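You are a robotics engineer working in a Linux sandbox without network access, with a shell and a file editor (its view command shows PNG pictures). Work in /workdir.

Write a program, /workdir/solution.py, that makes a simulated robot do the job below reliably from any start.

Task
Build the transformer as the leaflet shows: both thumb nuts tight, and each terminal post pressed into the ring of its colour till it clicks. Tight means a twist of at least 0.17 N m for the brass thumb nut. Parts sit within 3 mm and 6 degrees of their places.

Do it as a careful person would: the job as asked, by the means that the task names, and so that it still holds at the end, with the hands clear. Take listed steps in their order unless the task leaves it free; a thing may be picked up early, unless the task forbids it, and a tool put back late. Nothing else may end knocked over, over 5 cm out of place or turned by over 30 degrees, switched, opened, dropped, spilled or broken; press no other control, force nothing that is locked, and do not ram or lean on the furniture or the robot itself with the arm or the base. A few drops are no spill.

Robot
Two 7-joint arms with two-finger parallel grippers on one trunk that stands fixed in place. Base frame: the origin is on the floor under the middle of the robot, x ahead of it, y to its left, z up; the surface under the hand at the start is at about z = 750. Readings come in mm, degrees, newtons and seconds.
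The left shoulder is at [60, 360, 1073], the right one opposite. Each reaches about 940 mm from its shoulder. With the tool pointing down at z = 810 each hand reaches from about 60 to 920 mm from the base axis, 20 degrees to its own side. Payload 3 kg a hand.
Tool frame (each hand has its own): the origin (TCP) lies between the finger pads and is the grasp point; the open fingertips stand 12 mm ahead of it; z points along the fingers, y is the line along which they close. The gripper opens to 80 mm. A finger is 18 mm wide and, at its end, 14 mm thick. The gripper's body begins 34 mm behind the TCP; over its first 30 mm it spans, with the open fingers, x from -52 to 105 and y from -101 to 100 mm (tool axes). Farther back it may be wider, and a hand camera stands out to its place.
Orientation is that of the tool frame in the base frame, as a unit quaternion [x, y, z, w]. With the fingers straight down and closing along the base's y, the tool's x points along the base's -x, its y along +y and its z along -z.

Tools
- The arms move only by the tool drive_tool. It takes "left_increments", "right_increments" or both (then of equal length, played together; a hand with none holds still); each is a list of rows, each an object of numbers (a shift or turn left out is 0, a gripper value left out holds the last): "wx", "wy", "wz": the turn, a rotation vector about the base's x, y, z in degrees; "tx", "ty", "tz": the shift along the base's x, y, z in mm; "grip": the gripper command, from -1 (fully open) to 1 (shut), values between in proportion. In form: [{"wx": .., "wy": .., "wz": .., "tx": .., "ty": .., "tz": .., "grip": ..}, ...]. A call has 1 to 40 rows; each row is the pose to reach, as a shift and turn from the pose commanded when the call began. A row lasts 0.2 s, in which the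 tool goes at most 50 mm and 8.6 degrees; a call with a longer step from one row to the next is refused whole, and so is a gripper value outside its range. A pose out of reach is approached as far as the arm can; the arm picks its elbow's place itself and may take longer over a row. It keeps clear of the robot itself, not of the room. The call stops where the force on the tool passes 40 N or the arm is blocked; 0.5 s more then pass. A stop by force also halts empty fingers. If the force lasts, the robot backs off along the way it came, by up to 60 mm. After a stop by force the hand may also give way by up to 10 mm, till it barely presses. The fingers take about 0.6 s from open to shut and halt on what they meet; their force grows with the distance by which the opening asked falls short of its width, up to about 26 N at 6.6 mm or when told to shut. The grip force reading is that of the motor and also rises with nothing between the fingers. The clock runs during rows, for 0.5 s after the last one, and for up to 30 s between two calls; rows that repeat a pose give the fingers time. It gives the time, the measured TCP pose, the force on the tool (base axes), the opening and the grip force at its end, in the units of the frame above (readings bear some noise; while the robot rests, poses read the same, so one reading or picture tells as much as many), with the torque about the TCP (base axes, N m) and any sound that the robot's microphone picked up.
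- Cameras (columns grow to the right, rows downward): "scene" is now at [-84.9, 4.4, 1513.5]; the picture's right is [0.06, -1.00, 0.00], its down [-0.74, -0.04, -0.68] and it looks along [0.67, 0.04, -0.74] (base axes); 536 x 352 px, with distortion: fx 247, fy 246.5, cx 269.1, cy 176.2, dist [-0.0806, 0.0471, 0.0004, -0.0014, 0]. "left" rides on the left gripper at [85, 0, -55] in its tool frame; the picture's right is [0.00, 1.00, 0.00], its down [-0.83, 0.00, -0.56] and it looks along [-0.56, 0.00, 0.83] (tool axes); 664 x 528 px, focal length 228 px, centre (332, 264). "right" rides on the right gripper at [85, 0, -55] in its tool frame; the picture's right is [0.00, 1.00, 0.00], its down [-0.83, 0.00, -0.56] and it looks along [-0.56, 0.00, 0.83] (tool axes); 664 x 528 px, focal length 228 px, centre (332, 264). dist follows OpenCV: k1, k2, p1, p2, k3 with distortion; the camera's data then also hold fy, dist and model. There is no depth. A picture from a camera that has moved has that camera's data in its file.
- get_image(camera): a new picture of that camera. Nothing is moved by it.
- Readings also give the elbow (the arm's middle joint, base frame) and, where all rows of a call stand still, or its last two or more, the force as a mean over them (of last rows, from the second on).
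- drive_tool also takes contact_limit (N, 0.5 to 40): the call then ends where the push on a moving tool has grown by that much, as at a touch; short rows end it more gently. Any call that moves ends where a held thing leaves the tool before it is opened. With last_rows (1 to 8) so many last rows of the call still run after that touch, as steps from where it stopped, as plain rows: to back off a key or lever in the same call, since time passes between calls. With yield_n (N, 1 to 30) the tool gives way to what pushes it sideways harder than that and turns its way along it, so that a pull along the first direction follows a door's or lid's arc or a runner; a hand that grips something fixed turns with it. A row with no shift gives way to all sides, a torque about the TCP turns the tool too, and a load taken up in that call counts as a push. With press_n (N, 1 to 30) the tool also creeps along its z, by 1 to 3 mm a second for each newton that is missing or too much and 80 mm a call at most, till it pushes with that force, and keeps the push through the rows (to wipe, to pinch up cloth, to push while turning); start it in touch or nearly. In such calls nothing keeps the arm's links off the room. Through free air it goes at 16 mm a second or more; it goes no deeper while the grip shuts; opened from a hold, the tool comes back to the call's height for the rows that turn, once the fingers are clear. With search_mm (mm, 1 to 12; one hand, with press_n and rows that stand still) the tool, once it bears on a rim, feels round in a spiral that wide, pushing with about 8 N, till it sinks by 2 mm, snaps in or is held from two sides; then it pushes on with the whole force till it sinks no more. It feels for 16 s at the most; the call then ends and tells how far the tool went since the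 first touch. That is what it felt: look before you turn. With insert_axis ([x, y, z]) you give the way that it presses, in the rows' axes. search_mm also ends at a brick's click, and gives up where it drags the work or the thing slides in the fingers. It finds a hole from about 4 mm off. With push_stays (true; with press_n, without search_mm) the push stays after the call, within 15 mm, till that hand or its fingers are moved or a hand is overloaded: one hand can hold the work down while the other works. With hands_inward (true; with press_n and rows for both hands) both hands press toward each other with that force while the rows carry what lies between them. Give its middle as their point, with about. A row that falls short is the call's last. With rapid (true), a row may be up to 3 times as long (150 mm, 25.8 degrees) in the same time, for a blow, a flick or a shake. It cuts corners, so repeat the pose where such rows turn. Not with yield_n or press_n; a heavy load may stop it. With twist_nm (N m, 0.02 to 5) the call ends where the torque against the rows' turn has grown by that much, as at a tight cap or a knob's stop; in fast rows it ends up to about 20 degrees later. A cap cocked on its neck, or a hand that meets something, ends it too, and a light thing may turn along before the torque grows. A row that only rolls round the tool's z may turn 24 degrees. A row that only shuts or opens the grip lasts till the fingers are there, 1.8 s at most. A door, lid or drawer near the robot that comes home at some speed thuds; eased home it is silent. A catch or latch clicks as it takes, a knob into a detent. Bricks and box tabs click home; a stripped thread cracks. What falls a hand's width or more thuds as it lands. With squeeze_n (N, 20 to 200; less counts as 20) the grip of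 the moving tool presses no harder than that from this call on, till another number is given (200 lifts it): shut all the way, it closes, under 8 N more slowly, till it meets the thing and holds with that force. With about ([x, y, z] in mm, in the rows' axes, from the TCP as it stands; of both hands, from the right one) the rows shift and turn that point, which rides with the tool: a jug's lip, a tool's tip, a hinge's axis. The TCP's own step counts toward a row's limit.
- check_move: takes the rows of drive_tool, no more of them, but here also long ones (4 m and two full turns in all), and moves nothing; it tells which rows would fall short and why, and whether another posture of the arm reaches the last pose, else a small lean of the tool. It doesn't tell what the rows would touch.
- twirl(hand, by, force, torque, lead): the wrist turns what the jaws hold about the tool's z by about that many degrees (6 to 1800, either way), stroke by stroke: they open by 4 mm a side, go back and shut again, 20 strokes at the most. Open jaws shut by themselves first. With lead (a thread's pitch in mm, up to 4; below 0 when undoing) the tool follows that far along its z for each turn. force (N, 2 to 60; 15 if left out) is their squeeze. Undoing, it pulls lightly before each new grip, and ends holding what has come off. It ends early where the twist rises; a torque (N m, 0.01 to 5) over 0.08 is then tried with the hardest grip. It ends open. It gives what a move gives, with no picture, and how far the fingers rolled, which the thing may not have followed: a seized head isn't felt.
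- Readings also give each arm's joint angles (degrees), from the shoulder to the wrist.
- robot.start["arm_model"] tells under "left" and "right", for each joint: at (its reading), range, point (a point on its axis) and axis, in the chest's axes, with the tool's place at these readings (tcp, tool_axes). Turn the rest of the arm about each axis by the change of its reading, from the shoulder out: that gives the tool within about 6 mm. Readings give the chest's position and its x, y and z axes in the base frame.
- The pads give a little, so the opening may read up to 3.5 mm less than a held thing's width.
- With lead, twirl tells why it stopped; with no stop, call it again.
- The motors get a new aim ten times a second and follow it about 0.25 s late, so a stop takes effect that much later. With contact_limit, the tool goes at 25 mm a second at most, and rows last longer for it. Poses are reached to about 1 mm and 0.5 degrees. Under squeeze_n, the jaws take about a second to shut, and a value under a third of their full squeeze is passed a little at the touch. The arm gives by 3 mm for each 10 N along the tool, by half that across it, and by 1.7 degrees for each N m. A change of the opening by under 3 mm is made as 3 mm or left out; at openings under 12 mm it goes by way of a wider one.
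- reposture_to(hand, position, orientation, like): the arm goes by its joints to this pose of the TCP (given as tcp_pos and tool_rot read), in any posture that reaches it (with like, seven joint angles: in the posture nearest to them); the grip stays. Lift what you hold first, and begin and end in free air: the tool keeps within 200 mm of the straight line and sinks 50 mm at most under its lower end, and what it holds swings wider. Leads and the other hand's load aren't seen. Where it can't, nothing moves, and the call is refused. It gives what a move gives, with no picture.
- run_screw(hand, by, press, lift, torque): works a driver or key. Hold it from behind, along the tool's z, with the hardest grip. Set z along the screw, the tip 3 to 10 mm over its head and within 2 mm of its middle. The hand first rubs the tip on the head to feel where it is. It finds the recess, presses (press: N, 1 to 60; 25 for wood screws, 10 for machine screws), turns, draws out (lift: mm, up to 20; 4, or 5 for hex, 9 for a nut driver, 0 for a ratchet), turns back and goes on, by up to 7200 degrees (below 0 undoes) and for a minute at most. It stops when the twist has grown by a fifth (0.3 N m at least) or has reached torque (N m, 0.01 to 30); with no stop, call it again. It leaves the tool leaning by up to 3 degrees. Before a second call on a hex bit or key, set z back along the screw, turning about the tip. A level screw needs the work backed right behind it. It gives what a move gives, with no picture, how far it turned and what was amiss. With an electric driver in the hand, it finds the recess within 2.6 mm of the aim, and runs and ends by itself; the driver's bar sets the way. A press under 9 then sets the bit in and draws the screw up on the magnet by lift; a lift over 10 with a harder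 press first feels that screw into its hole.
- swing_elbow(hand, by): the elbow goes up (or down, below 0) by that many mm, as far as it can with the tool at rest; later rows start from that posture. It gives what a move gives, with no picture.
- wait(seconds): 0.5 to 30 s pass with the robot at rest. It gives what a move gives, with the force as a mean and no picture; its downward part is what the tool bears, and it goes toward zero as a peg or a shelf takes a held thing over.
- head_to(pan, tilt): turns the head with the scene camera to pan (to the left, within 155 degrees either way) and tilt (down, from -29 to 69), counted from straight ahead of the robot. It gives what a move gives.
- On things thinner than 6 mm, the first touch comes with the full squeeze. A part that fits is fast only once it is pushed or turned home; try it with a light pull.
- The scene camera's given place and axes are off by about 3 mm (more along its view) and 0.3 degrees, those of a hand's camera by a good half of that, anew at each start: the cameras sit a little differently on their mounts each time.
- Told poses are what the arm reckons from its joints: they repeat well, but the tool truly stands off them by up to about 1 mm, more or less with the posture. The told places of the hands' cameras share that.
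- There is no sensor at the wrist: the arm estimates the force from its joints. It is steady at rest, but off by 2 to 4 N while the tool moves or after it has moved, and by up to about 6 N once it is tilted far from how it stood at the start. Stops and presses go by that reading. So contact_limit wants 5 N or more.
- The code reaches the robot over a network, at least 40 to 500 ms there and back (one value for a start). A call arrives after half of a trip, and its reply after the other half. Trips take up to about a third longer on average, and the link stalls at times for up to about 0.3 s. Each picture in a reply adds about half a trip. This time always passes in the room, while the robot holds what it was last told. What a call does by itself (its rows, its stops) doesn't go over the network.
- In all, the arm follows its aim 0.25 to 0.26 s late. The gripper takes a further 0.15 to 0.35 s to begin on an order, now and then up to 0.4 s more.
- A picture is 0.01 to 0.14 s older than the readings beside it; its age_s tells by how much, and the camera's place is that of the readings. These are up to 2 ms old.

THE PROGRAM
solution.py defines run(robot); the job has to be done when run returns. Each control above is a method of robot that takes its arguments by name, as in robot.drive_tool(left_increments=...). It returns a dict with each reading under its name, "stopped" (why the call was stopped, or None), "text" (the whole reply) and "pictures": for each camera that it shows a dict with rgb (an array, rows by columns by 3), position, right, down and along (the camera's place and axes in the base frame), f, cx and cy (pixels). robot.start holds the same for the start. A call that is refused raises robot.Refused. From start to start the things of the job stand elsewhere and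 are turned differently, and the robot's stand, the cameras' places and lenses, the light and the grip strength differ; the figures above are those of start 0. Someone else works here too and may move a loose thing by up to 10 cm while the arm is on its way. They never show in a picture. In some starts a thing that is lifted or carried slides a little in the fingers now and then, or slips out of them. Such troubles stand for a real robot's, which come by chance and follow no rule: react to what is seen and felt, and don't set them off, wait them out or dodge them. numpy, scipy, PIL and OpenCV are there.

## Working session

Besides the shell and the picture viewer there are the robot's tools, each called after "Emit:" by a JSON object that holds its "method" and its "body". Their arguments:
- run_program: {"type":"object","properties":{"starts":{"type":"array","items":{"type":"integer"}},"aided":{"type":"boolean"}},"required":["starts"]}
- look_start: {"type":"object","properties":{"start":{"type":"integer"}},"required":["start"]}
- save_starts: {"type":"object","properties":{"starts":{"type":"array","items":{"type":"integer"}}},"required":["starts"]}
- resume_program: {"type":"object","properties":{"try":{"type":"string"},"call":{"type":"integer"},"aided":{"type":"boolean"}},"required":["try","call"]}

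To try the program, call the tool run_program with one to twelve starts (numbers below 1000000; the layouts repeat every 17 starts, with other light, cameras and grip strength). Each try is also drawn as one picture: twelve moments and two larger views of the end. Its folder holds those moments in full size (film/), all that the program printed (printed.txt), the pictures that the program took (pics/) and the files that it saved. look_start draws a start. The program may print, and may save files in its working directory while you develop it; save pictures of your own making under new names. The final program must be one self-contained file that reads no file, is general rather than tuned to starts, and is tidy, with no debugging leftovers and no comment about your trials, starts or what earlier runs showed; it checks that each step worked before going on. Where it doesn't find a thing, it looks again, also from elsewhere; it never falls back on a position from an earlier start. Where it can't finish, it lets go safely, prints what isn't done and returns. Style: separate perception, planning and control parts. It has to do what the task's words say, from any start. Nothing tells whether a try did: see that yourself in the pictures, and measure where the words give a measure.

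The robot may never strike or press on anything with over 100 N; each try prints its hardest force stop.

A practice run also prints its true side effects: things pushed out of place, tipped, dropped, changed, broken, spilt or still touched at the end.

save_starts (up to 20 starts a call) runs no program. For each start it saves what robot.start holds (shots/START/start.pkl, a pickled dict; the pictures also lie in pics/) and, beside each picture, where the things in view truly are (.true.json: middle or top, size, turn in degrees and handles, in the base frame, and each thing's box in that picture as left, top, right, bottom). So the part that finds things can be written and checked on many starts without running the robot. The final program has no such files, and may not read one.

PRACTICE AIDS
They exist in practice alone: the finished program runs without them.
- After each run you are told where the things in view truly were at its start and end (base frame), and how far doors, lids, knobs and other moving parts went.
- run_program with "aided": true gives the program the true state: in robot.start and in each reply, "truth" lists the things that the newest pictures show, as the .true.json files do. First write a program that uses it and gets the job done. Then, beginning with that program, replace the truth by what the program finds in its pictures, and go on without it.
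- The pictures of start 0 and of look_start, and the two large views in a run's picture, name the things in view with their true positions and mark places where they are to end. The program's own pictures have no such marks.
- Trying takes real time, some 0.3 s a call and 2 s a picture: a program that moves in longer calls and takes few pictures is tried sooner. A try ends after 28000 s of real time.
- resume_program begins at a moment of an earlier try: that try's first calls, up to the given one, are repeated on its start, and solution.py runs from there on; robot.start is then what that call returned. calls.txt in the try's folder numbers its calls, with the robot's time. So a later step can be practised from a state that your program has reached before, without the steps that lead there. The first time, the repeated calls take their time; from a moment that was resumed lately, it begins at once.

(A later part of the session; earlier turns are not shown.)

View /workdir/m062c.png

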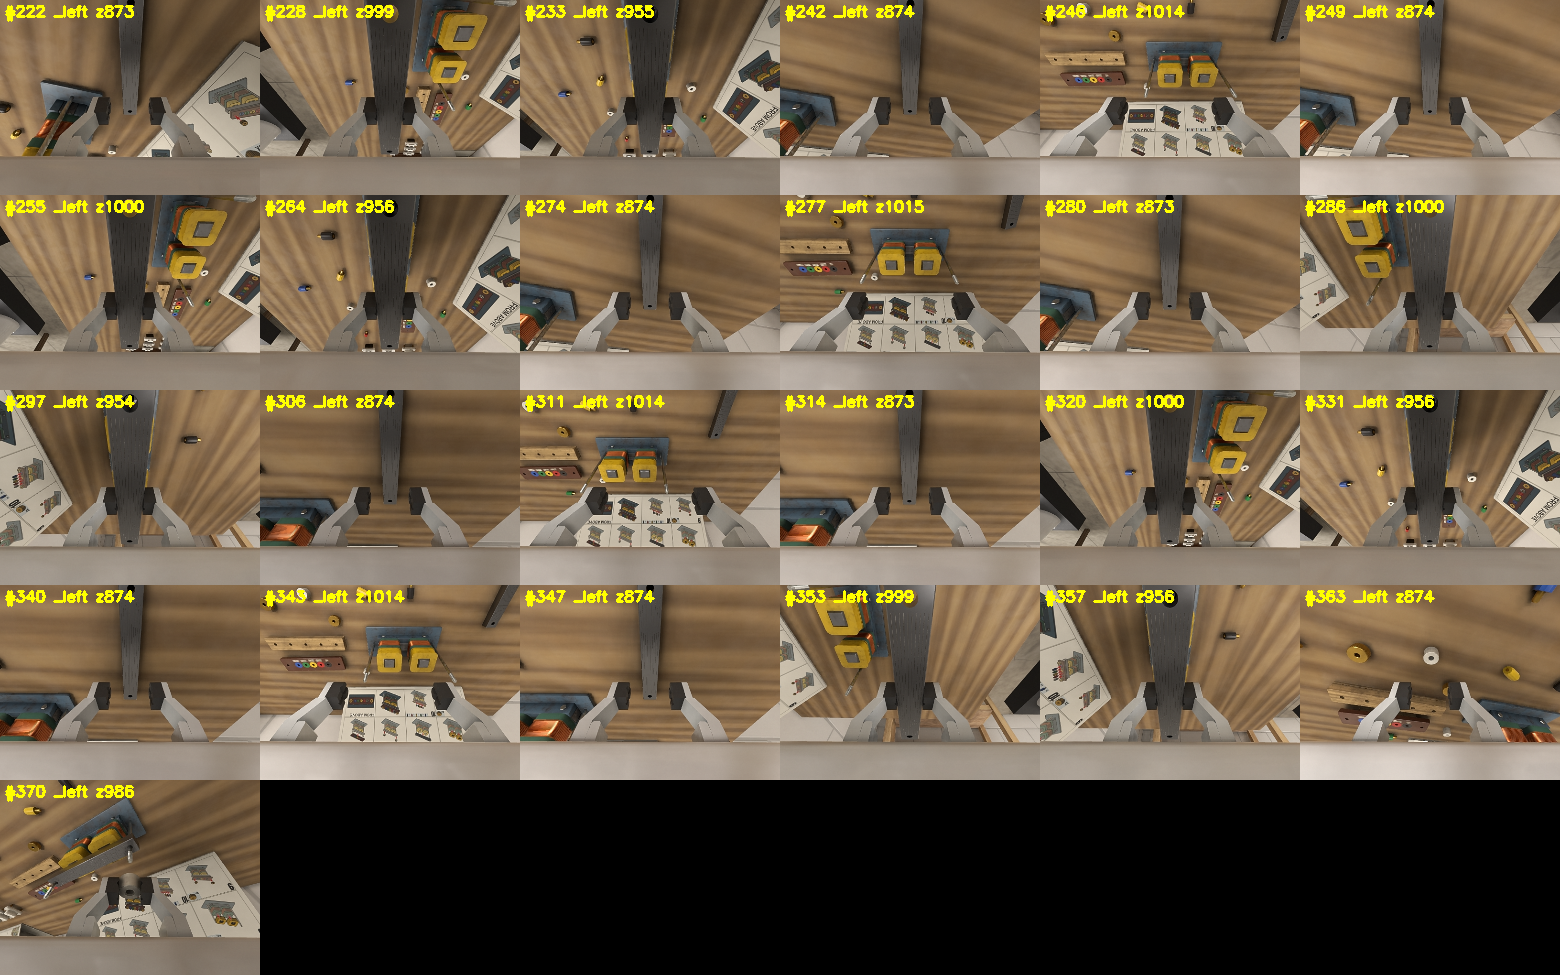

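```bash
cd /workdir; for f in runs/04[5-9]_*/log.txt runs/05*/log.txt runs/06*/log.txt; do n=$(grep -c 'TROUBLE the \(yoke\|board\) \(goes on at one\|sticks\|does not go on\)' $f); [ $n -gt 0 ] && echo "$f $n: $(grep 'TROUBLE the \(yoke\|board\) \(goes on at one\|sticks\|does not go on\)' $f | cut -c9-50 | sort | uniq -c | tr -s ' ' | tr '\n' ';')"; done; ls runs/04[5-9]_*/log.txt runs/05*/log.txt runs/06*/log.txt | wc -l; grep -h ' swing ' runs/05[2-9]*/log.txt runs/06*/log.txt | awk '{print int($2*2)/2}' | sort -n | uniq -c | tr '\n' ';'; python3 - <<'E'
import glob,os,json
for s in (1863,1868,1869,1872):
    d=f'runs/062_start{s}'
    ps=sorted((int(os.path.basename(p).split('_')[0]),p) for p in glob.glob(d+'/pics/*.json') if 'scene' not in p and 'true' not in p)
    print(s,[(n,*[round(v) for v in json.load(open(p))['position']]) for n,p in ps if (225<=n<=300 if s!=1863 else 300<=n<=385)])
E
```

```text
runs/046_start1778/log.txt 6:  6 the yoke goes on at one end only;
runs/046_start1779/log.txt 1:  1 the yoke goes on at one end only;
runs/048_start1778/log.txt 1:  1 the yoke goes on at one end only;
runs/049_start1793/log.txt 2:  2 the yoke goes on at one end only;
runs/052_start1801/log.txt 1:  1 the board goes on at one end only;
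runs/053_start1804/log.txt 1:  1 the yoke goes on at one end only;
runs/053_start1805/log.txt 1:  1 the yoke goes on at one end only;
runs/056_start1822/log.txt 1:  1 the yoke goes on at one end only;
runs/057_start1832/log.txt 1:  1 the yoke goes on at one end only;
96
     77 0;     26 0.5;      5 1;      2 1.5;      4 2.5;      1 3;      1 3.5;1863 [(308, 503, 26, 875), (315, 651, -133, 986), (327, 794, -365, 885), (339, 548, -238, 1015), (342, 707, -268, 884), (351, 766, -373, 874), (354, 820, -443, 875), (363, 675, -358, 1015), (367, 823, -284, 873), (373, 593, 74, 999), (381, 698, 80, 955)]
1868 [(225, 691, 7, 868), (234, 705, 245, 858), (237, 782, 198, 873), (249, 584, 53, 1014), (252, 784, 196, 873), (258, 544, -46, 1000), (262, 648, -46, 958), (271, 512, -492, 874), (278, 588, -114, 986), (291, 447, -311, 875), (298, 573, -247, 986)]
1869 [(227, 427, 121, 879), (234, 641, -150, 954), (248, 697, -150, 951), (252, 612, -23, 875), (258, 592, -116, 999), (265, 697, -114, 956), (275, 454, 110, 874), (278, 552, -64, 1014), (283, 454, 110, 873), (290, 591, 54, 998), (298, 697, 55, 955)]
1872 [(227, 599, 418, 877), (235, 576, -96, 952), (249, 630, -103, 949), (253, 752, 51, 902), (260, 749, 156, 902), (265, 747, 220, 874), (271, 553, 114, 999), (277, 657, 101, 954), (287, 675, 385, 874), (290, 521, 16, 1014), (294, 676, 384, 873), (300, 552, 112, 999)]
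```

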